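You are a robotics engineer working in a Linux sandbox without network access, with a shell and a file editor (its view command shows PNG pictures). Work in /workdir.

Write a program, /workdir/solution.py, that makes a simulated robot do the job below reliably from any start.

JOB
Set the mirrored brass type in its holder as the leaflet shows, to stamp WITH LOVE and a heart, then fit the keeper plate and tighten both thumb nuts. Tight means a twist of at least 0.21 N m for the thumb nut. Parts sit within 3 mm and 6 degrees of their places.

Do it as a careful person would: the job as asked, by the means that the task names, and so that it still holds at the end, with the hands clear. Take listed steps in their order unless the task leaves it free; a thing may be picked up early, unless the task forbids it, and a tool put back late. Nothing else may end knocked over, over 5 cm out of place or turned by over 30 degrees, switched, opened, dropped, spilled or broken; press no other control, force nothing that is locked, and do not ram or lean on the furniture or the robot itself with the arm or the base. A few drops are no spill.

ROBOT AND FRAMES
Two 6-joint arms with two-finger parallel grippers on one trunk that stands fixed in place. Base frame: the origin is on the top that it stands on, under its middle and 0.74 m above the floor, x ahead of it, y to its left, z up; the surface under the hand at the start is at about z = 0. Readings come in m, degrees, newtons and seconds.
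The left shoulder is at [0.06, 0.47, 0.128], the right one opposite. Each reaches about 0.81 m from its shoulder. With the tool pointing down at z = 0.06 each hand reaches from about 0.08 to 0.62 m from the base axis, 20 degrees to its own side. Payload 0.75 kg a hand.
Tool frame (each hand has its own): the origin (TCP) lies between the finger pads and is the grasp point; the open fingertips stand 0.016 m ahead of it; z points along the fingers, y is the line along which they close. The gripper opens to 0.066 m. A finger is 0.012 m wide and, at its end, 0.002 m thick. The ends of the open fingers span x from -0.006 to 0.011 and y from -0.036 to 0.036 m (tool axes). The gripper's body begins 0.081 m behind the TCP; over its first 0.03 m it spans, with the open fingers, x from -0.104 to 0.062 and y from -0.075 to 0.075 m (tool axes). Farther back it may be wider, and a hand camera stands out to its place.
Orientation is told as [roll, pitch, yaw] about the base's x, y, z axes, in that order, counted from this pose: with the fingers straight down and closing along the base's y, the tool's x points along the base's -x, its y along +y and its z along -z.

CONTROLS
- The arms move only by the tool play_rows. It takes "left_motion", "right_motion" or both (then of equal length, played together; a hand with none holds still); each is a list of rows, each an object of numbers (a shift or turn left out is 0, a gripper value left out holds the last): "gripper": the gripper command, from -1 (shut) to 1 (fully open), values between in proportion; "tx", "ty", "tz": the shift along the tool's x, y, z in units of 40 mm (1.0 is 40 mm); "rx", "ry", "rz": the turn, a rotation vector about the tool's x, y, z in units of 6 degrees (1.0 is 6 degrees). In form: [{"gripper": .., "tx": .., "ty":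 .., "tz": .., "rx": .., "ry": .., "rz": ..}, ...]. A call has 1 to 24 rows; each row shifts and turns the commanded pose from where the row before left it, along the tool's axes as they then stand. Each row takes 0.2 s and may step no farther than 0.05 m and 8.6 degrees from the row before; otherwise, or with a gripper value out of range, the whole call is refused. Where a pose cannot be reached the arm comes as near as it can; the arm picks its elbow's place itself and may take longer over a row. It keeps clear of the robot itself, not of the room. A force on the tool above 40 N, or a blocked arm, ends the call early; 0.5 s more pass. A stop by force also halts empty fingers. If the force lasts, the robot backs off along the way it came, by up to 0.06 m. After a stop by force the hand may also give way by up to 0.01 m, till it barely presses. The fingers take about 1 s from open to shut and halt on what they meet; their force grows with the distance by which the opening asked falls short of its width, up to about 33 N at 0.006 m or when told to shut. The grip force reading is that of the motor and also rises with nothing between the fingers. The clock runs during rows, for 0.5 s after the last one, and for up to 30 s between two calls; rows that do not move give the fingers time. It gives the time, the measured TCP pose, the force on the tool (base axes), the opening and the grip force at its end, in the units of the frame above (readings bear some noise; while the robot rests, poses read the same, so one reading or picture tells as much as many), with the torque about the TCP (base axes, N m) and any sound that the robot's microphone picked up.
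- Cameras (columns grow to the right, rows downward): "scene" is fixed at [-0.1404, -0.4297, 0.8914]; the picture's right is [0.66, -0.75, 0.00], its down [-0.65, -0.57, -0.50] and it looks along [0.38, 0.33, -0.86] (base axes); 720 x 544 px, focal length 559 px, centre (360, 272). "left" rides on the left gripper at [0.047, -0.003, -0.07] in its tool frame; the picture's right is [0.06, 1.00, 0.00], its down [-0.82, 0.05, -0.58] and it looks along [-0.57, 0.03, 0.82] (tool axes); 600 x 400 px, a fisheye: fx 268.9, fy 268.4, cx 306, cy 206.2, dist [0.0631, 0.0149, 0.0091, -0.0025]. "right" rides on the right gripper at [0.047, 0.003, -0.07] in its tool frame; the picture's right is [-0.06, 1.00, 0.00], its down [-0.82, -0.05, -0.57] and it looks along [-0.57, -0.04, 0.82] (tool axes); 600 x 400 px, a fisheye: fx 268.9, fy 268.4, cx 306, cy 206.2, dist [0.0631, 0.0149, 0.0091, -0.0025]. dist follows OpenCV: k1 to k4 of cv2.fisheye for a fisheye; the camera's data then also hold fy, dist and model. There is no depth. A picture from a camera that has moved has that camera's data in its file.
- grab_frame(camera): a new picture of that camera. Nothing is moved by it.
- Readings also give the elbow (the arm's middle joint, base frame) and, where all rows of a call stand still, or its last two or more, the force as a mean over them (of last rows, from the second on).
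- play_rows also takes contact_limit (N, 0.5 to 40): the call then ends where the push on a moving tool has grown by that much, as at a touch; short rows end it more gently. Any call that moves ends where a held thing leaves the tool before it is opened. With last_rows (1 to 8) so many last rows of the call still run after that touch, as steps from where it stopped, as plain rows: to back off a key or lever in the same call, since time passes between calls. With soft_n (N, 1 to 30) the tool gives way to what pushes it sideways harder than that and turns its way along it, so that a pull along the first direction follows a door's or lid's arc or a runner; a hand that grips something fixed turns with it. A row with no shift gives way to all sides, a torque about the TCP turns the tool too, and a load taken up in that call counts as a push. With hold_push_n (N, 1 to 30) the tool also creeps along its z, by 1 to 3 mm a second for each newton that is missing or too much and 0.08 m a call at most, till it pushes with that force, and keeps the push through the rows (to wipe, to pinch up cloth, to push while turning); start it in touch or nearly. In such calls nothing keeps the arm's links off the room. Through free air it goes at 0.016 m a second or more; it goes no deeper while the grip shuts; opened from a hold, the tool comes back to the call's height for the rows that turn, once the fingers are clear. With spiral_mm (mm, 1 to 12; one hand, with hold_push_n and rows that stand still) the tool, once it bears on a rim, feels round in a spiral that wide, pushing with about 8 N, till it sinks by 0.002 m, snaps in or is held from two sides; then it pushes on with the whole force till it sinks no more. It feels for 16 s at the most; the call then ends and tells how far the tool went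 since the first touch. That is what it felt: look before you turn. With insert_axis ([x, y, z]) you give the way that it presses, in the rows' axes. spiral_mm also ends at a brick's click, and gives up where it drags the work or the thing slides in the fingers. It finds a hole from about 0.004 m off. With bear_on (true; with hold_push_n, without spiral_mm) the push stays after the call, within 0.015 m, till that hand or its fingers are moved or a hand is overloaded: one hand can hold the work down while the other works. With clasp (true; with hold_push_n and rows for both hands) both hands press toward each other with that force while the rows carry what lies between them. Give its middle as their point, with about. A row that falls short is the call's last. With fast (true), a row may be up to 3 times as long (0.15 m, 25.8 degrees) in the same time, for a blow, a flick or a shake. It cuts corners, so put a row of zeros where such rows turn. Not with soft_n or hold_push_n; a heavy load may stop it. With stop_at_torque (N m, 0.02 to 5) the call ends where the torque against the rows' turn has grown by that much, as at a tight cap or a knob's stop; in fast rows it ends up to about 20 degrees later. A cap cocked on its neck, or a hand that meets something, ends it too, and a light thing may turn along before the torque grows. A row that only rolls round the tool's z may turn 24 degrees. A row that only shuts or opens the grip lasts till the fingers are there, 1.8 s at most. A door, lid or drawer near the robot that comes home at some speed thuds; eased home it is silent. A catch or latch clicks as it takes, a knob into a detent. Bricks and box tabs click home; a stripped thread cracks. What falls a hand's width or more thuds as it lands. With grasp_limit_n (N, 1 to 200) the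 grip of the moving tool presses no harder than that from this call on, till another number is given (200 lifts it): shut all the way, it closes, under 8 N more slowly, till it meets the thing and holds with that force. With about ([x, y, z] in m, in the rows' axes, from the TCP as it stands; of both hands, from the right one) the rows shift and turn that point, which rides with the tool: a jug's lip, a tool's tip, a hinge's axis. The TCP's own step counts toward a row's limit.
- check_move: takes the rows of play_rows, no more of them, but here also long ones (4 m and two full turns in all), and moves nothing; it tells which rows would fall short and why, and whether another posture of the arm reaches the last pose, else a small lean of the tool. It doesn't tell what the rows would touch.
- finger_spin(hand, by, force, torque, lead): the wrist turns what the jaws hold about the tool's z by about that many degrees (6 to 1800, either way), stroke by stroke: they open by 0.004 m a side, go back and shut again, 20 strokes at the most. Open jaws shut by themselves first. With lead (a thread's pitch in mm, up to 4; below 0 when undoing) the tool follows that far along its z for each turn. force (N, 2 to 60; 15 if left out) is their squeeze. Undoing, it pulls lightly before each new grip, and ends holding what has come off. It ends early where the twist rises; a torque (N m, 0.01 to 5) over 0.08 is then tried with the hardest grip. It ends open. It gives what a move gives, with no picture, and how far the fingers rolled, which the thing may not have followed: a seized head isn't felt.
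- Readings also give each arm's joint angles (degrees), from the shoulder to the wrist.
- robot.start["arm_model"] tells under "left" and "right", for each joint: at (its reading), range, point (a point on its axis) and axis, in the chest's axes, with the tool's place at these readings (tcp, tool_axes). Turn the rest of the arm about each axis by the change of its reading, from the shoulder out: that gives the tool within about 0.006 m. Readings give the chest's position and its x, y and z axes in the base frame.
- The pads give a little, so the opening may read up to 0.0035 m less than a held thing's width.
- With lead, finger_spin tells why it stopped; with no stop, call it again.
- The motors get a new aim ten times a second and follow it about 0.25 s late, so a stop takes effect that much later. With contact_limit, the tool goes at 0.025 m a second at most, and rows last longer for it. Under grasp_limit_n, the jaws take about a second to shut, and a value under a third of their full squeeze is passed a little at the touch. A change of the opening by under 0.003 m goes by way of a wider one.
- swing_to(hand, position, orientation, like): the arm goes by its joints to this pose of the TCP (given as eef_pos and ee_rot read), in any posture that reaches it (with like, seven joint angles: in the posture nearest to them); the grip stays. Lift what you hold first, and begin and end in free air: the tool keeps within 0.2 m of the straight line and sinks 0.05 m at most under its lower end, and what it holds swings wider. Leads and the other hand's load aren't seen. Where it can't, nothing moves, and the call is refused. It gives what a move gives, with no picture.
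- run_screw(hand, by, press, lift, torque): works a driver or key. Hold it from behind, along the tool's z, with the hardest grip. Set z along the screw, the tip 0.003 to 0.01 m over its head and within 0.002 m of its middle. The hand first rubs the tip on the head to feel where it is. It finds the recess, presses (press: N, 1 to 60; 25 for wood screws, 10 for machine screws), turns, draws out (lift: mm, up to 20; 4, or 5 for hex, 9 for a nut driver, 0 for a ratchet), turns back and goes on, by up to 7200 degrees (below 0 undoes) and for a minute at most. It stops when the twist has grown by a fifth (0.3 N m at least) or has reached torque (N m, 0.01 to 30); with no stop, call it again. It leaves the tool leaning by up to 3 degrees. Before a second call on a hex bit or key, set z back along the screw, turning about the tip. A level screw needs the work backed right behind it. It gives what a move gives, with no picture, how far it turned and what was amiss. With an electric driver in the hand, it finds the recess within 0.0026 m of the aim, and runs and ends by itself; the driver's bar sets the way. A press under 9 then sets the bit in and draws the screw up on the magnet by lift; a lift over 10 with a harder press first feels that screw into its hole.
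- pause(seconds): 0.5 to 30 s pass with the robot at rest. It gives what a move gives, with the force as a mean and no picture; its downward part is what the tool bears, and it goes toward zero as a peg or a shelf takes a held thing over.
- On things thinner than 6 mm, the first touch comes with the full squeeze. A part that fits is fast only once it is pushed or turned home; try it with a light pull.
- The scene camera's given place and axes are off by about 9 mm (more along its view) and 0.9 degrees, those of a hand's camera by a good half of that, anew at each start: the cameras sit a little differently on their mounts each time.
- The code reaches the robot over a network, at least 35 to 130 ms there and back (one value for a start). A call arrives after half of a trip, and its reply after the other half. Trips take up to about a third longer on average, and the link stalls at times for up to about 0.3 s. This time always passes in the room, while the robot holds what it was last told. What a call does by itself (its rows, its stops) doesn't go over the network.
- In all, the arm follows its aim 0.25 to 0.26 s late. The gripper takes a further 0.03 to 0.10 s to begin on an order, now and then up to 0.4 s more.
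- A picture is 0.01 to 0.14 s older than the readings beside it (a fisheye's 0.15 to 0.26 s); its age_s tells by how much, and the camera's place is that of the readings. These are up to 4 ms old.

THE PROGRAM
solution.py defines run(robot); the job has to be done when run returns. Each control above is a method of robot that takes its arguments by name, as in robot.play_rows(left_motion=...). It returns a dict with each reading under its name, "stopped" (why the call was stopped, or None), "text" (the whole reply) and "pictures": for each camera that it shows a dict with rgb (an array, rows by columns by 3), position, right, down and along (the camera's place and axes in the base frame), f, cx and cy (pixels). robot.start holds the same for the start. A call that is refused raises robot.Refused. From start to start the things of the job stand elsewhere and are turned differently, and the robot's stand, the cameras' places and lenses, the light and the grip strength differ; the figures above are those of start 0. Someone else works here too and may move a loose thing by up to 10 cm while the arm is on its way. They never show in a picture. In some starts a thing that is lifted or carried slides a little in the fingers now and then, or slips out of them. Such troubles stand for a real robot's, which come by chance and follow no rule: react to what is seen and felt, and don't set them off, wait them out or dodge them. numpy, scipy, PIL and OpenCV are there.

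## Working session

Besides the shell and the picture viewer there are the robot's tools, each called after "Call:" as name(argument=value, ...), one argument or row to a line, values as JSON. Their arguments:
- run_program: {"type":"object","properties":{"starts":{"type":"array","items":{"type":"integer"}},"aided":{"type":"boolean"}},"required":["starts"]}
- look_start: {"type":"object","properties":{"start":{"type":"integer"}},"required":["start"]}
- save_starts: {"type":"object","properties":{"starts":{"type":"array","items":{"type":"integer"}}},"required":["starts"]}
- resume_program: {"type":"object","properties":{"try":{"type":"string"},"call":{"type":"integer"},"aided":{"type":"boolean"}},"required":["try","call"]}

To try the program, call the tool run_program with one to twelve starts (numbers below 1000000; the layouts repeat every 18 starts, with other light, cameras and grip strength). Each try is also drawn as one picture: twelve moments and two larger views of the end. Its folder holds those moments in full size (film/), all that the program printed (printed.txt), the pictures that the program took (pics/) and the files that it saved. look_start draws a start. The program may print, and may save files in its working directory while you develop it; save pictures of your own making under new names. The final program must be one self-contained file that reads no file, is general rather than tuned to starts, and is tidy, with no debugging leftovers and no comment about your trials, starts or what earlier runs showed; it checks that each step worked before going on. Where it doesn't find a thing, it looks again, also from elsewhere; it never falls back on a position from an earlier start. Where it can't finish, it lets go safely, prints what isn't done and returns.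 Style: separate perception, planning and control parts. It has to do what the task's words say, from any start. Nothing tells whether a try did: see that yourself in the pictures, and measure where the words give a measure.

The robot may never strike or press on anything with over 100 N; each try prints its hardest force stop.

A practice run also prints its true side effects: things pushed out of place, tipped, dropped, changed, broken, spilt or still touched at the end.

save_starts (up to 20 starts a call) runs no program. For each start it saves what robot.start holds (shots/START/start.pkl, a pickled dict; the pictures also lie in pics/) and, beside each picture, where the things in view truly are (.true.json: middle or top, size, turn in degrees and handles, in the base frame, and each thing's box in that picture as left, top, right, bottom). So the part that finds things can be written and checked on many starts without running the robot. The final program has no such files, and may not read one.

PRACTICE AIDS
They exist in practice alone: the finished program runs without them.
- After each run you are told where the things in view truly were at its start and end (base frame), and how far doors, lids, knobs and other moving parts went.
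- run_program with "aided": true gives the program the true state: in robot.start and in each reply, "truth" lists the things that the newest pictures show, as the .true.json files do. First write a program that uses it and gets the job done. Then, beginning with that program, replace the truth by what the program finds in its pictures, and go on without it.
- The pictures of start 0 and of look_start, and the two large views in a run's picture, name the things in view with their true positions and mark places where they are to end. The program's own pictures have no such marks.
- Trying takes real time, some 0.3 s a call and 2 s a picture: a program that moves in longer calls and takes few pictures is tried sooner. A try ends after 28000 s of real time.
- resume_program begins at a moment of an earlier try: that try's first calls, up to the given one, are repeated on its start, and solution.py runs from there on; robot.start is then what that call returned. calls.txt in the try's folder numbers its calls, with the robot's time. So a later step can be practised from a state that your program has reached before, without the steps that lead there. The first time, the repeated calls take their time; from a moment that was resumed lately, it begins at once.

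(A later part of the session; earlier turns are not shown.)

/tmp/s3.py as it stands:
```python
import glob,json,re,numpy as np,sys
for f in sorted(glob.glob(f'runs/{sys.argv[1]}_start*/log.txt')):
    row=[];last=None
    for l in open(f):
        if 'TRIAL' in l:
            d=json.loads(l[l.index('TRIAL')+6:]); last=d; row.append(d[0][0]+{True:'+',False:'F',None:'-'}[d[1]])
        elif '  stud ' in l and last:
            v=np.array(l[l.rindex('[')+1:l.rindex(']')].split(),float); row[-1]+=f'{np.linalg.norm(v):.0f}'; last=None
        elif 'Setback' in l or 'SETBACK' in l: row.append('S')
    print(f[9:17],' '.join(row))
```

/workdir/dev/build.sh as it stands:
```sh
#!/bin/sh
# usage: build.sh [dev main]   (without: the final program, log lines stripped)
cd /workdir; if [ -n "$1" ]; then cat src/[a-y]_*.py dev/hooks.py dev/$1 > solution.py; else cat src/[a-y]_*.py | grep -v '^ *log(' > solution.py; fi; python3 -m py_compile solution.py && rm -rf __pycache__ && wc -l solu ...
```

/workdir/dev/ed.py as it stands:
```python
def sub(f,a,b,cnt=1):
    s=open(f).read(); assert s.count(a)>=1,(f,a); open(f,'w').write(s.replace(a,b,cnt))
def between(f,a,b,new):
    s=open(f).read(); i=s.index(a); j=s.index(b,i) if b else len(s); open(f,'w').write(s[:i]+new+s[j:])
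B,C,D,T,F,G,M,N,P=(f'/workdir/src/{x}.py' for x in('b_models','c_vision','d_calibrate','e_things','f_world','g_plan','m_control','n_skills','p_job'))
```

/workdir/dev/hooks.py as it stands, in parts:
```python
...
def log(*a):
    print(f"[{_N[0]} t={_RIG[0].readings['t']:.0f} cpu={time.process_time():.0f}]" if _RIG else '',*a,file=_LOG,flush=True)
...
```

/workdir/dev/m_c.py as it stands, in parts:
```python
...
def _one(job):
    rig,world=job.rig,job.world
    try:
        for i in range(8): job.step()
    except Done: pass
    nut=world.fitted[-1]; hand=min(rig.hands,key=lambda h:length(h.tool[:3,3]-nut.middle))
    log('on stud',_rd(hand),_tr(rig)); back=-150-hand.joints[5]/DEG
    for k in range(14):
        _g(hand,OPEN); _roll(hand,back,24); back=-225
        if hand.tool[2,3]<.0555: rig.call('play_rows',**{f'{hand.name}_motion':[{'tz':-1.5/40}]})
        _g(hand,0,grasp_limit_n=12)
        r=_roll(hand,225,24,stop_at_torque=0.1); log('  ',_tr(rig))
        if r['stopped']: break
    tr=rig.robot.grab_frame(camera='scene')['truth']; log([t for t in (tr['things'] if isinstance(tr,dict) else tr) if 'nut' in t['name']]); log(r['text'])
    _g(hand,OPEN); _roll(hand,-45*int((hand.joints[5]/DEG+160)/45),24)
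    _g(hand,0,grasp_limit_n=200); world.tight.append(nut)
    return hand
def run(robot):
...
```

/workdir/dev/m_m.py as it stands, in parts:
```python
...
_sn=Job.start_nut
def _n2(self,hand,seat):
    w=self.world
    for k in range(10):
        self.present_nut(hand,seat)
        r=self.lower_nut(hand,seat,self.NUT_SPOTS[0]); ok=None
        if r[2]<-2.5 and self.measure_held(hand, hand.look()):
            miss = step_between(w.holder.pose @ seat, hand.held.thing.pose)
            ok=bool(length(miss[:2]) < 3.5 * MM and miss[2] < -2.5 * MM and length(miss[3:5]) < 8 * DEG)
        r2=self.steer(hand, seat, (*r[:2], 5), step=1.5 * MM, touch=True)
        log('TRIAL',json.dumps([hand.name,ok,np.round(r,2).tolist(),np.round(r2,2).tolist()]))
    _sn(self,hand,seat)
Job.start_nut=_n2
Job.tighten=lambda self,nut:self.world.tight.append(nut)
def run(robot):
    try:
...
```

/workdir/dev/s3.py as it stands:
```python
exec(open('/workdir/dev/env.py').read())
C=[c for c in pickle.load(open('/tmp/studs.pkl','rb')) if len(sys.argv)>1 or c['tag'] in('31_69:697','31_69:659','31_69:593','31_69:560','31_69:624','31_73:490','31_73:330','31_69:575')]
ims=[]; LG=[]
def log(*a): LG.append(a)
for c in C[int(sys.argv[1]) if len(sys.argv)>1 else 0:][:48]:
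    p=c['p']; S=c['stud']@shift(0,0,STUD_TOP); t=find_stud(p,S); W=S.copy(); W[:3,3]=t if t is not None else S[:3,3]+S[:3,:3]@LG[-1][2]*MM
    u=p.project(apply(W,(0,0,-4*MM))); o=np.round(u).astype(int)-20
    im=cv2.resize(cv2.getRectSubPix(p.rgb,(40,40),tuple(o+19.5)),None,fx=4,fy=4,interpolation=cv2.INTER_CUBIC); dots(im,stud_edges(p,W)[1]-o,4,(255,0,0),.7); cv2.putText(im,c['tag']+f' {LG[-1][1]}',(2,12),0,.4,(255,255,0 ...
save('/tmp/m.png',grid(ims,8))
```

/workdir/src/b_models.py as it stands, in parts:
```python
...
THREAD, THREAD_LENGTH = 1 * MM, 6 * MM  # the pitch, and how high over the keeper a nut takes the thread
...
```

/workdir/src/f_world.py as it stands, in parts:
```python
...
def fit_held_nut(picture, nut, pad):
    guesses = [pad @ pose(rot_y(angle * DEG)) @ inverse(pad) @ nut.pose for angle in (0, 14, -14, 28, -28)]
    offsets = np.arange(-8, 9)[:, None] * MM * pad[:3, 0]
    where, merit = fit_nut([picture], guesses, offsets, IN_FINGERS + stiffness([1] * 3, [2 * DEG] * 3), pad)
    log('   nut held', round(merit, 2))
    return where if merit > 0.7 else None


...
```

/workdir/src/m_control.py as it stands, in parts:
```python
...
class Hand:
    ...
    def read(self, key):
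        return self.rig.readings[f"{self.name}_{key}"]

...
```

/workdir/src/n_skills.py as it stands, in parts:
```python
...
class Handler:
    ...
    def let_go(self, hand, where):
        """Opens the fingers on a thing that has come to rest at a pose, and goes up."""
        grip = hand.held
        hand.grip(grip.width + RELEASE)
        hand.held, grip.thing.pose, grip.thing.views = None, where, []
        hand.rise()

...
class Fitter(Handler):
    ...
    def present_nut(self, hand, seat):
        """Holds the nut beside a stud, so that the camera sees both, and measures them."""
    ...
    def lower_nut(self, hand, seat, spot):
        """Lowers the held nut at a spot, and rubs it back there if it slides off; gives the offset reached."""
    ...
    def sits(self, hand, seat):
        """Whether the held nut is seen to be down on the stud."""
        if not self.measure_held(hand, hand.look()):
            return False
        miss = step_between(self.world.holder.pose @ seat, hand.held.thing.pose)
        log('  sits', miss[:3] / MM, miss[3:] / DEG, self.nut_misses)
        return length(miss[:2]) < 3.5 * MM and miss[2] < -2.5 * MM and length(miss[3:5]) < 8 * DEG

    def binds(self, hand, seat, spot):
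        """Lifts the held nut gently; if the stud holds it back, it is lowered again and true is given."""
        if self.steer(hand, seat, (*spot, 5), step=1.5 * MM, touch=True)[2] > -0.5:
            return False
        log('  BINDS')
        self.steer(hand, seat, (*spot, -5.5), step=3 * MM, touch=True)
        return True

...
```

```bash
cd /workdir; sed -i -E 's/(^|[^._a-z])square\(/\1level_grid(/g' src/*.py; sed -i -e '116,117s/\baround\b/nearby/' -e '122,123s/\balike\b/cosine/' -e '172,188s/\bturned\b/guess/' src/e_things.py; grep -n "candidate\|guess" src/f_world.py; sed -i 's/\btrial\b/guess/g' src/f_world.py; sed -n 160,190p src/e_things.py; sed -n 305,351p src/f_world.py; grep -n "level_grid" src/*.py dev/hooks.py | cut -c1-150
```

```text
165:            guesses = [thing.pose] + [flipped(thing.pose)] * (thing.standing and not thing.sure)
166:            where, merit = fit_nut([picture], guesses, level_grid(12 * MM, 1.5 * MM), ON_TABLE)
328:    guesses = [pad @ pose(rot_y(angle * DEG)) @ inverse(pad) @ nut.pose for angle in (0, 14, -14, 28, -28)]
330:    where, merit = fit_nut([picture], guesses, offsets, IN_FINGERS + stiffness([1] * 3, [2 * DEG] * 3), pad)
        return marks

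    block.pose, share = fit_edges(mark, block.pose, reaches, trust)
    return share


def read_letter(pictures, where, quarters=(0, 1, 2, 3), names=GLYPHS):
    """Likeness of a block's face to each letter, and the block's pose if it were that letter."""
    steps = np.arange(-20, 21) * Glyph.CELL
    face = np.stack(np.broadcast_arrays(steps[:, None], steps[None], GLYPH_TOP), -1)
    best = {name: (-1.0, where) for name in names}
    for quarter, nudge in itertools.product(quarters, (-7, 0, 7)):
        guess = where @ pose(rot_z((90 * quarter + nudge) * DEG))
        scores, total = dict.fromkeys(names, 0), 0
        for picture in pictures:
            ray = apply(inverse(guess), picture.camera[:3, 3]) - face[20, 20]
            # Only the part of the letter's plane behind which the black plate is seen counts.
            middle = 16 + np.clip(ray[:2] / ray[2], -1, 1) * (GLYPH_TOP - LETTER.height) / Glyph.CELL
            (top, left), (bottom, right) = np.clip(np.round([middle - (15, 14), middle + (16, 15)]), 0, 33).astype(int)
            light = picture.sample(picture.project(apply(guess, face[top:bottom + 8, left:right + 8]))).mean(-1)
            weight = (unit(ray)[2] / length(ray)) ** 3
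            total += weight
            for name in names:
                scores[name] += weight * cv2.matchTemplate(light, GLYPHS[name].image[top:bottom, left:right],
                                                           cv2.TM_CCOEFF_NORMED)
        for name in names:
            if scores[name].max() / total > best[name][0]:
                offset = (np.array(np.unravel_index(scores[name].argmax(), (9, 9))) - 4) * Glyph.CELL
                best[name] = float(scores[name].max() / total), guess @ shift(*offset, 0)
    return best

        return pose(rot_z(heading(local[:3, 0])), (local[0, 3], local[1, 3], SLOT_FLOOR))

    def miss(self, block):
        """How far a block of the row stands to the left of its place."""
        return self.seat(block)[1, 3] - slot_pose(self.row.index(block))[1, 3]


def fit_held_keeper(picture, keeper, pad):
    """Only its far end is seen, and seems a little too far off, so that only a large shift along its length is told."""
    def fits(starts, trust):
        return sorted((fit_shape([picture], KEEPER, start @ pose(rot_x(tip * DEG)), (12, 6, 3, 2), trust)
                       for start in starts for tip in (0, -3, 3)), key=lambda fit: -fit[1])

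    trust = trust_about(keeper.pose, IN_FINGERS, pad)
    free = fits([keeper.pose @ shift(0, along * MM, 0) for along in (0, -5, 5)], trust)[:5]
    slid = np.median([(where[:3, 3] - keeper.pose[:3, 3]) @ pad[:3, 0] for where, _ in free]) + 1.6 * MM
    start = shift(*slid * pad[:3, 0]) @ keeper.pose if abs(slid) > 3 * MM else keeper.pose
    where, share = fits([start], trust + stiffness(1, 0.03 * MM, 1, 1, 0.5 * DEG, 1))[0]
    log('   keeper held', round(slid / MM, 1), round(share, 2))
    return where if share > 0.5 else None


def fit_held_nut(picture, nut, pad):
    guesses = [pad @ pose(rot_y(angle * DEG)) @ inverse(pad) @ nut.pose for angle in (0, 14, -14, 28, -28)]
    offsets = np.arange(-8, 9)[:, None] * MM * pad[:3, 0]
    where, merit = fit_nut([picture], guesses, offsets, IN_FINGERS + stiffness([1] * 3, [2 * DEG] * 3), pad)
    log('   nut held', round(merit, 2))
    return where if merit > 0.7 else None


def fit_held_block(picture, block, pad):
    """Brass behind the block may lead a fit astray and make it seem tipped, so that the least tipped is preferred."""
    fits = []
    for along, reaches in [(x, (7, 3, 2)) for x in (0, -1.5, 1.5, -3, 3)] + [(0, (20, 12, 6, 3, 2))]:
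        guess = Thing(block.shape, shift(*along * MM * pad[:3, 0]) @ block.pose, block.name)
        share = fit_block([picture], guess, reaches, trust_about(block.pose, IN_FINGERS, pad))
        if share > 0.5:
            fits.append((share - 0.06 * length(step_between(block.pose, guess.pose)[3:]) / DEG, guess.pose))
    return max(fits, key=lambda fit: fit[0], default=(0, None))[1]


def examine_held(thing, picture):
    """Measures how a thing sits in the fingers; false if it is not seen there."""
    fit = {KEEPER: fit_held_keeper, NUT: fit_held_nut}.get(thing.shape, fit_held_block)
    where = fit(picture, thing, picture.camera @ inverse(picture.eye.mount) @ PAD)
    thing.pose = thing.pose if where is None else where
    return where is not None
src/e_things.py:324:    offsets = level_grid(7 * MM, 0.2 * MM)
src/e_things.py:330:def level_grid(half, cell):
src/e_things.py:361:                   seed, level_grid(14 * MM, 2 * MM), LOOSELY)
src/e_things.py:367:        where, settled = fit([nut_rest(level, heading(where[:3, 2]))], nut.middle, level_grid(2 * MM, 1 * MM), ON_TABLE)
src/f_world.py:135:            guess.pose, merit = fit_nut(views, [thing.pose], level_grid(within, 1 * MM), ON_TABLE)
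src/f_world.py:166:            where, merit = fit_nut([picture], guesses, level_grid(12 * MM, 1.5 * MM), ON_TABLE)
src/f_world.py:283:        where, merit = fit_nut([picture], [expected, flipped(expected)], level_grid(7 * MM, 1 * MM), ON_TABLE)
```

```bash
cd /workdir; sed -i 's/level_grid/lattice/g' src/*.py; cat > /tmp/e3.py <<'E'
exec(open('/workdir/dev/ed.py').read())
sub(F,'"""Only its far end is seen, and seems a little too far off, so that only a large shift along its length is told."""','''"""The pose of the keeper in the fingers, or None.

    Only its far end is seen, and seems a little too far off, so that only a large shift along its length is told.
    """''')
sub(F,'"""Brass behind the block may lead a fit astray and make it seem tipped, so that the least tipped is preferred."""','''"""The pose of a block in the fingers, or None.

    Brass behind the block may lead a fit astray and make it seem tipped, so that the least tipped is preferred.
    """''')
sub(F,'''def fit_held_nut(picture, nut, pad):
''','''def fit_held_nut(picture, nut, pad):
    """The pose of a nut in the fingers, or None."""
''')
E
python3 /tmp/e3.py; dev/build.sh; python3 dev/lint.py; grep -n "square(" dev/hooks.py
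python3 - <<'E'
s=open('/workdir/dev/m_m.py').read()
a=s.index("    for k in range(10):"); b=s.index("    _sn(self,hand,seat)")
s=s[:a]+'''    for k in range(14):
        self.present_nut(hand,seat)
        r=self.lower_nut(hand,seat,self.NUT_SPOTS[0]); ok=None
        if r[2]<-2.5: ok=bool(self.sits(hand,seat))
        b=self.binds(hand,seat,r[:2])
        log('TRIAL',json.dumps([hand.name.upper() if b else hand.name,ok,np.round(r,2).tolist()]))
        if b:
            nut=hand.held.thing; w.fitted.append(nut); w.travel[nut]=THREAD_LENGTH
            return self.let_go(hand, w.holder.pose @ seat)
'''+s[b:]
s=s.replace("Job.tighten=lambda self,nut:self.world.tight.append(nut)\n","")
open('/workdir/dev/m_n.py','w').write(s)
E
dev/build.sh m_n.py
```

```text
2849 solution.py
WORD 229 return np.log((0.3 * colours[..., 0] + 0.7 * colours[..., 1] + 12) / (colours[..., 2] + 12)) - 0.235
WORD 233 return np.log(colours.mean(-1) + 30)
2993 solution.py
```

Call:
run_program(
  starts=[127,129,136,133,111,118],
  aided=true,
)

```text
start 127: the program ran to its end; ended at 764 s after 525 calls; force stops 0; side effects: none; picture: runs/041_start127/film.png
truly, at the start (base frame, m): steel type holder middle [0.152, -0.018, 0.024], turned 72.0 degrees; letter w type block middle [0.166, 0.195, 0.017], turned 163.0 degrees; letter i type block middle [0.294, -0.067, 0.025], turned 29.0 degrees; letter t type block middle [0.245, -0.347, 0.017], turned 135.0 degrees; letter h type block middle [0.292, -0.001, 0.025], turned 149.0 degrees; blank type block middle [0.405, 0.094, 0.021], turned -153.0 degrees; letter l type block middle [0.32, -0.236, 0.025], turned -4.0 degrees; letter o type block middle [0.239, 0.368, 0.017], turned 124.0 degrees; letter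 v type block middle [0.173, -0.344, 0.017], turned -11.0 degrees; letter e type block middle [0.255, 0.003, 0.025], turned -83.0 degrees; heart type block middle [0.267, 0.314, 0.025], turned 78.0 degrees; black keeper plate middle [0.34, 0.01, 0.023], turned -90.0 degrees; thumb nut middle [0.45, 0.015, 0.009], turned 94.0 degrees; thumb nut middle [0.255, 0.098, 0.015], turned 25.0 degrees; letter s type block middle [0.35, 0.21, 0.025], turned -90.0 degrees; letter a type block middle [0.24, 0.24, 0.025], turned -90.0 degrees
truly, at the end (base frame, m): steel type holder middle [0.148, -0.017, 0.023], turned 74.0 degrees; letter w type block middle [0.166, 0.195, 0.017], turned 163.0 degrees; letter i type block middle [0.294, -0.067, 0.025], turned 29.0 degrees; letter t type block middle [0.245, -0.347, 0.017], turned 135.0 degrees; letter h type block middle [0.292, -0.001, 0.025], turned 149.0 degrees; blank type block middle [0.405, 0.094, 0.021], turned -153.0 degrees; letter l type block middle [0.32, -0.236, 0.025], turned -4.0 degrees; letter o type block middle [0.239, 0.368, 0.017], turned 124.0 degrees; letter v type block middle [0.173, -0.344, 0.017], turned -11.0 degrees; letter e type block middle [0.255, 0.003, 0.025], turned -83.0 degrees; heart type block middle [0.267, 0.314, 0.025], turned 78.0 degrees; black keeper plate middle [0.149, -0.017, 0.029], turned -106.0 degrees; thumb nut middle [0.178, 0.09, 0.04], turned 67.0 degrees; thumb nut middle [0.116, -0.125, 0.036], turned 126.0 degrees; letter a type block middle [0.24, 0.24, 0.025], turned -90.0 degrees; letter n type block middle [0.295, 0.21, 0.025], turned -90.0 degrees
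END []

start 129: the program ran to its end; ended at 790 s after 540 calls; force stops 0; side effects: none; picture: runs/041_start129/film.png
truly, at the start (base frame, m): steel type holder middle [0.202, 0.01, 0.027], turned -90.0 degrees; letter w type block middle [0.351, -0.019, 0.025], turned 17.0 degrees; letter i type block middle [0.114, -0.021, 0.017], turned 14.0 degrees; letter t type block middle [0.377, -0.2, 0.025], turned 20.0 degrees; letter h type block middle [0.317, -0.191, 0.025], turned 115.0 degrees; blank type block middle [0.093, 0.198, 0.013], turned 97.0 degrees; letter l type block middle [0.289, -0.34, 0.007], turned 116.0 degrees; letter o type block middle [0.392, 0.351, 0.017], turned 115.0 degrees; letter v type block middle [0.377, -0.253, 0.025], turned -66.0 degrees; letter e type block middle [0.347, -0.088, 0.025], turned 140.0 degrees; heart type block middle [0.112, 0.276, 0.007], turned -155.0 degrees; black keeper plate middle [0.29, 0.01, 0.023], turned -90.0 degrees; thumb nut middle [0.397, 0.052, 0.011], turned 172.0 degrees; thumb nut middle [0.369, 0.135, 0.015], turned -73.0 degrees; type board middle [0.27, 0.01, 0.01], turned -90.0 degrees; type leaflet middle [0.554, 0.008, 0.133], turned -89.0 degrees
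truly, at the end (base frame, m): steel type holder middle [0.201, 0.009, 0.027], turned -90.0 degrees; letter w type block middle [0.351, -0.019, 0.025], turned 17.0 degrees; letter i type block middle [0.114, -0.021, 0.017], turned 14.0 degrees; letter t type block middle [0.377, -0.2, 0.025], turned 20.0 degrees; letter h type block middle [0.317, -0.191, 0.025], turned 115.0 degrees; blank type block middle [0.093, 0.198, 0.013], turned 97.0 degrees; letter l type block middle [0.289, -0.34, 0.007], turned 116.0 degrees; letter o type block middle [0.392, 0.351, 0.017], turned 115.0 degrees; letter v type block middle [0.377, -0.253, 0.025], turned -66.0 degrees; letter e type block middle [0.347, -0.088, 0.025], turned 140.0 degrees; heart type block middle [0.112, 0.276, 0.007], turned -155.0 degrees; black keeper plate middle [0.203, 0.009, 0.032], turned -90.0 degrees; thumb nut middle [0.202, -0.103, 0.041], turned 37.0 degrees; thumb nut middle [0.201, 0.121, 0.041], turned -111.0 degrees; letter a type block middle [0.19, 0.24, 0.025], turned -90.0 degrees; letter n type block middle [0.245, 0.21, 0.025], turned -90.0 degrees
END []

start 136: the program ran to its end; ended at 632 s after 417 calls; force stops 0; side effects: none; picture: runs/041_start136/film.png
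truly, at the start (base frame, m): steel type holder middle [0.152, 0.06, 0.027], turned -90.0 degrees; letter w type block middle [0.222, 0.355, 0.025], turned -54.0 degrees; letter i type block middle [0.081, 0.071, 0.017], turned -55.0 degrees; letter t type block middle [0.354, -0.212, 0.017], turned 111.0 degrees; letter h type block middle [0.063, -0.296, 0.017], turned -101.0 degrees; blank type block middle [0.104, 0.276, 0.021], turned 116.0 degrees; letter l type block middle [0.375, -0.029, 0.009], turned 105.0 degrees; letter o type block middle [0.334, 0.047, 0.025], turned -118.0 degrees; letter v type block middle [0.223, -0.249, 0.025], turned -140.0 degrees; letter e type block middle [0.141, -0.28, 0.007], turned -73.0 degrees; heart type block middle [0.381, 0.371, 0.017], turned 120.0 degrees; black keeper plate middle [0.24, 0.06, 0.023], turned -90.0 degrees; thumb nut middle [0.137, 0.345, 0.015], turned -31.0 degrees; thumb nut middle [0.178, -0.15, 0.015], turned -21.0 degrees; letter s type block middle [0.25, 0.26, 0.025], turned -90.0 degrees; letter n type block middle [0.195, 0.26, 0.025], turned -90.0 degrees
truly, at the end (base frame, m): steel type holder middle [0.149, 0.065, 0.027], turned -90.0 degrees; letter w type block middle [0.222, 0.355, 0.025], turned -54.0 degrees; letter i type block middle [0.081, 0.071, 0.017], turned -55.0 degrees; letter t type block middle [0.354, -0.212, 0.017], turned 111.0 degrees; letter h type block middle [0.063, -0.296, 0.017], turned -101.0 degrees; blank type block middle [0.104, 0.276, 0.021], turned 116.0 degrees; letter l type block middle [0.375, -0.029, 0.009], turned 105.0 degrees; letter o type block middle [0.334, 0.047, 0.025], turned -118.0 degrees; letter v type block middle [0.223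, -0.249, 0.025], turned -140.0 degrees; letter e type block middle [0.141, -0.28, 0.007], turned -73.0 degrees; heart type block middle [0.381, 0.371, 0.017], turned 120.0 degrees; black keeper plate middle [0.151, 0.063, 0.032], turned -90.0 degrees; thumb nut middle [0.15, 0.177, 0.041], turned -48.0 degrees; thumb nut middle [0.149, -0.047, 0.041], turned -26.0 degrees; letter s type block middle [0.25, 0.26, 0.025], turned -90.0 degrees; letter n type block middle [0.195, 0.26, 0.025], turned -90.0 degrees
END []

start 133: the program ran to its end; ended at 594 s after 398 calls; force stops 0; side effects: none; picture: runs/041_start133/film.png
truly, at the start (base frame, m): steel type holder middle [0.252, 0.06, 0.027], turned -90.0 degrees; letter w type block middle [0.434, 0.112, 0.025], turned -28.0 degrees; letter i type block middle [0.08, -0.07, 0.017], turned -120.0 degrees; letter t type block middle [0.303, -0.288, 0.017], turned -97.0 degrees; letter h type block middle [0.388, -0.288, 0.009], turned 8.0 degrees; blank type block middle [0.224, 0.395, 0.013], turned -35.0 degrees; letter l type block middle [0.247, -0.28, 0.017], turned 21.0 degrees; letter o type block middle [0.288, 0.405, 0.017], turned 58.0 degrees; letter v type block middle [0.334, -0.22, 0.025], turned -70.0 degrees; letter e type block middle [0.4, -0.137, 0.025], turned 164.0 degrees; heart type block middle [0.117, 0.262, 0.017], turned -54.0 degrees; black keeper plate middle [0.34, 0.06, 0.023], turned -90.0 degrees; thumb nut middle [0.4, -0.004, 0.015], turned 124.0 degrees; thumb nut middle [0.157, -0.269, 0.007], turned 8.0 degrees; type board middle [0.32, 0.06, 0.01], turned -90.0 degrees; letter n type block middle [0.295, 0.26, 0.025], turned -90.0 degrees
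truly, at the end (base frame, m): steel type holder middle [0.249, 0.058, 0.027], turned -89.0 degrees; letter w type block middle [0.434, 0.112, 0.025], turned -28.0 degrees; letter i type block middle [0.08, -0.07, 0.017], turned -120.0 degrees; letter t type block middle [0.303, -0.288, 0.017], turned -97.0 degrees; letter h type block middle [0.388, -0.288, 0.009], turned 8.0 degrees; blank type block middle [0.224, 0.395, 0.013], turned -35.0 degrees; letter l type block middle [0.247, -0.28, 0.017], turned 21.0 degrees; letter o type block middle [0.288, 0.405, 0.017], turned 58.0 degrees; letter v type block middle [0.334, -0.22, 0.025], turned -70.0 degrees; letter e type block middle [0.4, -0.137, 0.025], turned 163.0 degrees; heart type block middle [0.117, 0.262, 0.017], turned -54.0 degrees; black keeper plate middle [0.25, 0.058, 0.032], turned -89.0 degrees; thumb nut middle [0.248, 0.17, 0.041], turned 134.0 degrees; thumb nut middle [0.251, -0.054, 0.041], turned -34.0 degrees; letter a type block middle [0.24, 0.29, 0.025], turned -90.0 degrees; letter n type block middle [0.295, 0.26, 0.025], turned -90.0 degrees
END []

start 111: the program ran to its end; ended at 781 s after 543 calls; force stops 0; side effects: none; picture: runs/041_start111/film.png
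truly, at the start (base frame, m): steel type holder middle [0.202, 0.01, 0.027], turned -90.0 degrees; letter w type block middle [0.351, -0.019, 0.025], turned 17.0 degrees; letter i type block middle [0.114, -0.021, 0.017], turned 14.0 degrees; letter t type block middle [0.377, -0.2, 0.025], turned 20.0 degrees; letter h type block middle [0.317, -0.191, 0.025], turned 115.0 degrees; blank type block middle [0.093, 0.198, 0.013], turned 97.0 degrees; letter l type block middle [0.289, -0.34, 0.007], turned 116.0 degrees; letter o type block middle [0.392, 0.351, 0.017], turned 115.0 degrees; letter v type block middle [0.377, -0.253, 0.025], turned -66.0 degrees; letter e type block middle [0.347, -0.088, 0.025], turned 140.0 degrees; heart type block middle [0.112, 0.276, 0.007], turned -155.0 degrees; black keeper plate middle [0.29, 0.01, 0.023], turned -90.0 degrees; thumb nut middle [0.397, 0.052, 0.011], turned 172.0 degrees; thumb nut middle [0.369, 0.135, 0.015], turned -73.0 degrees; type board middle [0.27, 0.01, 0.01], turned -90.0 degrees; letter s type block middle [0.3, 0.21, 0.025], turned -90.0 degrees
truly, at the end (base frame, m): steel type holder middle [0.2, 0.011, 0.027], turned -89.0 degrees; letter w type block middle [0.351, -0.019, 0.025], turned 17.0 degrees; letter i type block middle [0.114, -0.021, 0.017], turned 14.0 degrees; letter t type block middle [0.377, -0.2, 0.025], turned 20.0 degrees; letter h type block middle [0.317, -0.191, 0.025], turned 115.0 degrees; blank type block middle [0.093, 0.198, 0.013], turned 97.0 degrees; letter l type block middle [0.289, -0.34, 0.007], turned 116.0 degrees; letter o type block middle [0.392, 0.351, 0.017], turned 115.0 degrees; letter v type block middle [0.377, -0.253, 0.025], turned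 -66.0 degrees; letter e type block middle [0.347, -0.088, 0.025], turned 140.0 degrees; heart type block middle [0.112, 0.276, 0.007], turned -155.0 degrees; black keeper plate middle [0.2, 0.013, 0.032], turned -90.0 degrees; thumb nut middle [0.199, 0.123, 0.041], turned 122.0 degrees; thumb nut middle [0.201, -0.101, 0.041], turned -111.0 degrees; letter a type block middle [0.19, 0.24, 0.025], turned -90.0 degrees; letter n type block middle [0.245, 0.21, 0.025], turned -90.0 degrees
END []

start 118: the program ran to its end; ended at 593 s after 375 calls; force stops 0; side effects: none; picture: runs/041_start118/film.png
truly, at the start (base frame, m): steel type holder middle [0.152, 0.06, 0.027], turned -90.0 degrees; letter w type block middle [0.222, 0.355, 0.025], turned -54.0 degrees; letter i type block middle [0.081, 0.071, 0.017], turned -55.0 degrees; letter t type block middle [0.354, -0.212, 0.017], turned 111.0 degrees; letter h type block middle [0.063, -0.296, 0.017], turned -101.0 degrees; blank type block middle [0.104, 0.276, 0.021], turned 116.0 degrees; letter l type block middle [0.375, -0.029, 0.009], turned 105.0 degrees; letter o type block middle [0.334, 0.047, 0.025], turned -118.0 degrees; letter v type block middle [0.223, -0.249, 0.025], turned -140.0 degrees; letter e type block middle [0.141, -0.28, 0.007], turned -73.0 degrees; heart type block middle [0.381, 0.371, 0.017], turned 120.0 degrees; black keeper plate middle [0.24, 0.06, 0.023], turned -90.0 degrees; thumb nut middle [0.137, 0.345, 0.015], turned -31.0 degrees; thumb nut middle [0.178, -0.15, 0.015], turned -21.0 degrees; type leaflet middle [0.514, -0.021, 0.133], turned -90.0 degrees; type board middle [0.22, 0.06, 0.01], turned -90.0 degrees
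truly, at the end (base frame, m): steel type holder middle [0.152, 0.06, 0.027], turned -90.0 degrees; letter w type block middle [0.222, 0.355, 0.025], turned -54.0 degrees; letter i type block middle [0.081, 0.071, 0.017], turned -55.0 degrees; letter t type block middle [0.354, -0.212, 0.017], turned 111.0 degrees; letter h type block middle [0.063, -0.296, 0.017], turned -101.0 degrees; letter l type block middle [0.375, -0.029, 0.009], turned 105.0 degrees; letter o type block middle [0.334, 0.047, 0.025], turned -118.0 degrees; letter v type block middle [0.223, -0.249, 0.025], turned -140.0 degrees; letter e type block middle [0.141, -0.28, 0.007], turned -73.0 degrees; heart type block middle [0.381, 0.371, 0.017], turned 120.0 degrees; black keeper plate middle [0.153, 0.06, 0.032], turned -90.0 degrees; thumb nut middle [0.153, 0.172, 0.041], turned 156.0 degrees; thumb nut middle [0.152, -0.052, 0.041], turned -56.0 degrees; letter s type block middle [0.25, 0.26, 0.025], turned -90.0 degrees; letter n type block middle [0.195, 0.26, 0.025], turned -90.0 degrees; letter a type block middle [0.14, 0.29, 0.025], turned -90.0 degrees
END []
```

```bash
cd /workdir; python3 /tmp/s3.py 041; grep -h -B1 -A2 BINDS runs/041_start*/log.txt | cut -c1-140; grep -h SETBACK runs/041_start*/log.txt | cut -c1-140; grep -h "pulled" runs/041_start*/log.txt | cut -c1-160; rm -rf /tmp/src_backup_8; cp -r src /tmp/src_backup_8; dev/build.sh; python3 dev/lint.py; md5sum solution.py; cp solution.py dev/final_1.py; df -h /workdir | tail -1
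```

```text
start111 l+1 l+0 l+0 l+0 l+1 l+0 l+0 l+1 l+0 l+1 l+0 l+2 l+0 l+0 S r+0 r+0 r-0 r+0 r+0 r+0 r+0 r+0 r+0 r+0 r+0 r+0 r+0 r+1
start118 l+0 l+1 l+0 l+0 l+0 l+0 l+0 l+0 l+0 l+0 l+0 l+0 l+1 l+0 r+0 r+0 R+
start127 l+0 l+0 l+0 l+0 l+1 l+0 l+0 l+0 l+0 l+2 l+1 l+0 l+0 l+0 r+0 r-0 r+0 r+0 r-0 r+0 r+0 rF0 r+0 r+0 r+0 r-0 r+0 r+2
start129 S r+0 r+0 r+0 r+0 r+0 r+0 r+0 r+0 r+0 r+0 r+0 r+0 r+0 r-0 l+0 l+0 l+0 l+1 l+0 l+0 l+0 l+0 l-0 l+0 l+1 l+0 l+0 l+0
start133 r+1 r+2 r+1 r+0 r+0 r+0 r+0 r+2 r+0 r+1 r+0 r+0 r+0 r+0 l+0 L+
start136 l+0 l+0 l+0 l+1 l+0 l+0 l+0 l+0 l+0 l+1 L+1 r+0 r+0 r+0 r+0 r+0 r+0 r+0 r+1 r+0 R+
[306 t=464 cpu=18]    steer [-0.13  0.26  5.  ] [-0.88 -1.46 -3.28] [-0.86  0.08 -0.26] -14.5
[306 t=464 cpu=18]   BINDS
[307 t=464 cpu=18]    steer [-0.13  0.26 -5.5 ] [-0.78 -1.49 -3.39] [-0.37  0.17 -0.04] 5.5
[307 t=464 cpu=18] TRIAL ["RIGHT", true, [-0.13, 0.26, -4.18]]
--
[327 t=469 cpu=18]    steer [ 0.56 -0.37  5.  ] [-3.    0.95 -4.65] [-0.97 -0.28 -0.17] -14.1
[327 t=469 cpu=18]   BINDS
[328 t=470 cpu=18]    steer [ 0.56 -0.37 -5.5 ] [-3.1   1.11 -5.45] [-0.88 -0.38 -0.16] 8.1
[328 t=470 cpu=18] TRIAL ["LEFT", true, [0.56, -0.37, -5.6]]
--
[183 t=262 cpu=18]    steer [-0.2   0.28  5.  ] [-1.91  4.54 -3.63] [ 1.61  0.12 -0.19] -16.2
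[183 t=262 cpu=18]   BINDS
[184 t=263 cpu=18]    steer [-0.2   0.28 -5.5 ] [-1.75  4.42 -4.17] [ 0.69 -0.01 -0.2 ] 9.8
[184 t=263 cpu=18] TRIAL ["LEFT", true, [-0.2, 0.28, -4.71]]
--
[348 t=505 cpu=20]    steer [ 0.44 -0.29  5.  ] [-0.78 -1.71 -3.91] [-0.36  0.37  0.06] -12.0
[348 t=505 cpu=20]   BINDS
[349 t=506 cpu=20]    steer [ 0.44 -0.29 -5.5 ] [-0.75 -1.68 -4.03] [-0.33  0.23  0.07] 5.2
[349 t=506 cpu=20] TRIAL ["RIGHT", true, [0.44, -0.29, -4.29]]
[298 t=436 cpu=17] SETBACK the nut is not between the fingers
[83 t=132 cpu=13] SETBACK the nut is not between the fingers
[289 t=424 cpu=17]   pulled [0.21 0.28 0.35 0.34] 25.3
[539 t=774 cpu=23]   pulled [0.22 0.29 0.36] 25.7
[270 t=415 cpu=17]   pulled [0.16 0.34 0.36] 25.1
[371 t=586 cpu=18]   pulled [0.27 0.37 0.37] 25.3
[282 t=416 cpu=17]   pulled [0.33 0.36] 25.3
[521 t=757 cpu=21]   pulled [0.2  0.23 0.19 0.25 0.31 0.32] 25.1
[321 t=476 cpu=19]   pulled [0.23 0.29 0.29] 25.499999999999996
[536 t=784 cpu=22]   pulled [0.29 0.27 0.33] 25.3
[285 t=408 cpu=15]   pulled [0.23 0.3  0.33] 25.3
[394 t=588 cpu=19]   pulled [0.18 0.28 0.34 0.36] 25.4
[246 t=380 cpu=18]   pulled [0.3  0.23 0.33] 25.1
[413 t=625 cpu=21]   pulled [0.3 0.3] 25.2
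2849 solution.py
WORD 229 return np.log((0.3 * colours[..., 0] + 0.7 * colours[..., 1] + 12) / (colours[..., 2] + 12)) - 0.235
WORD 233 return np.log(colours.mean(-1) + 30)
3e22ff0a6954ba68365a44384fd63aec  solution.py
/dev/vda        252G  3.5G   78G   5% /
```

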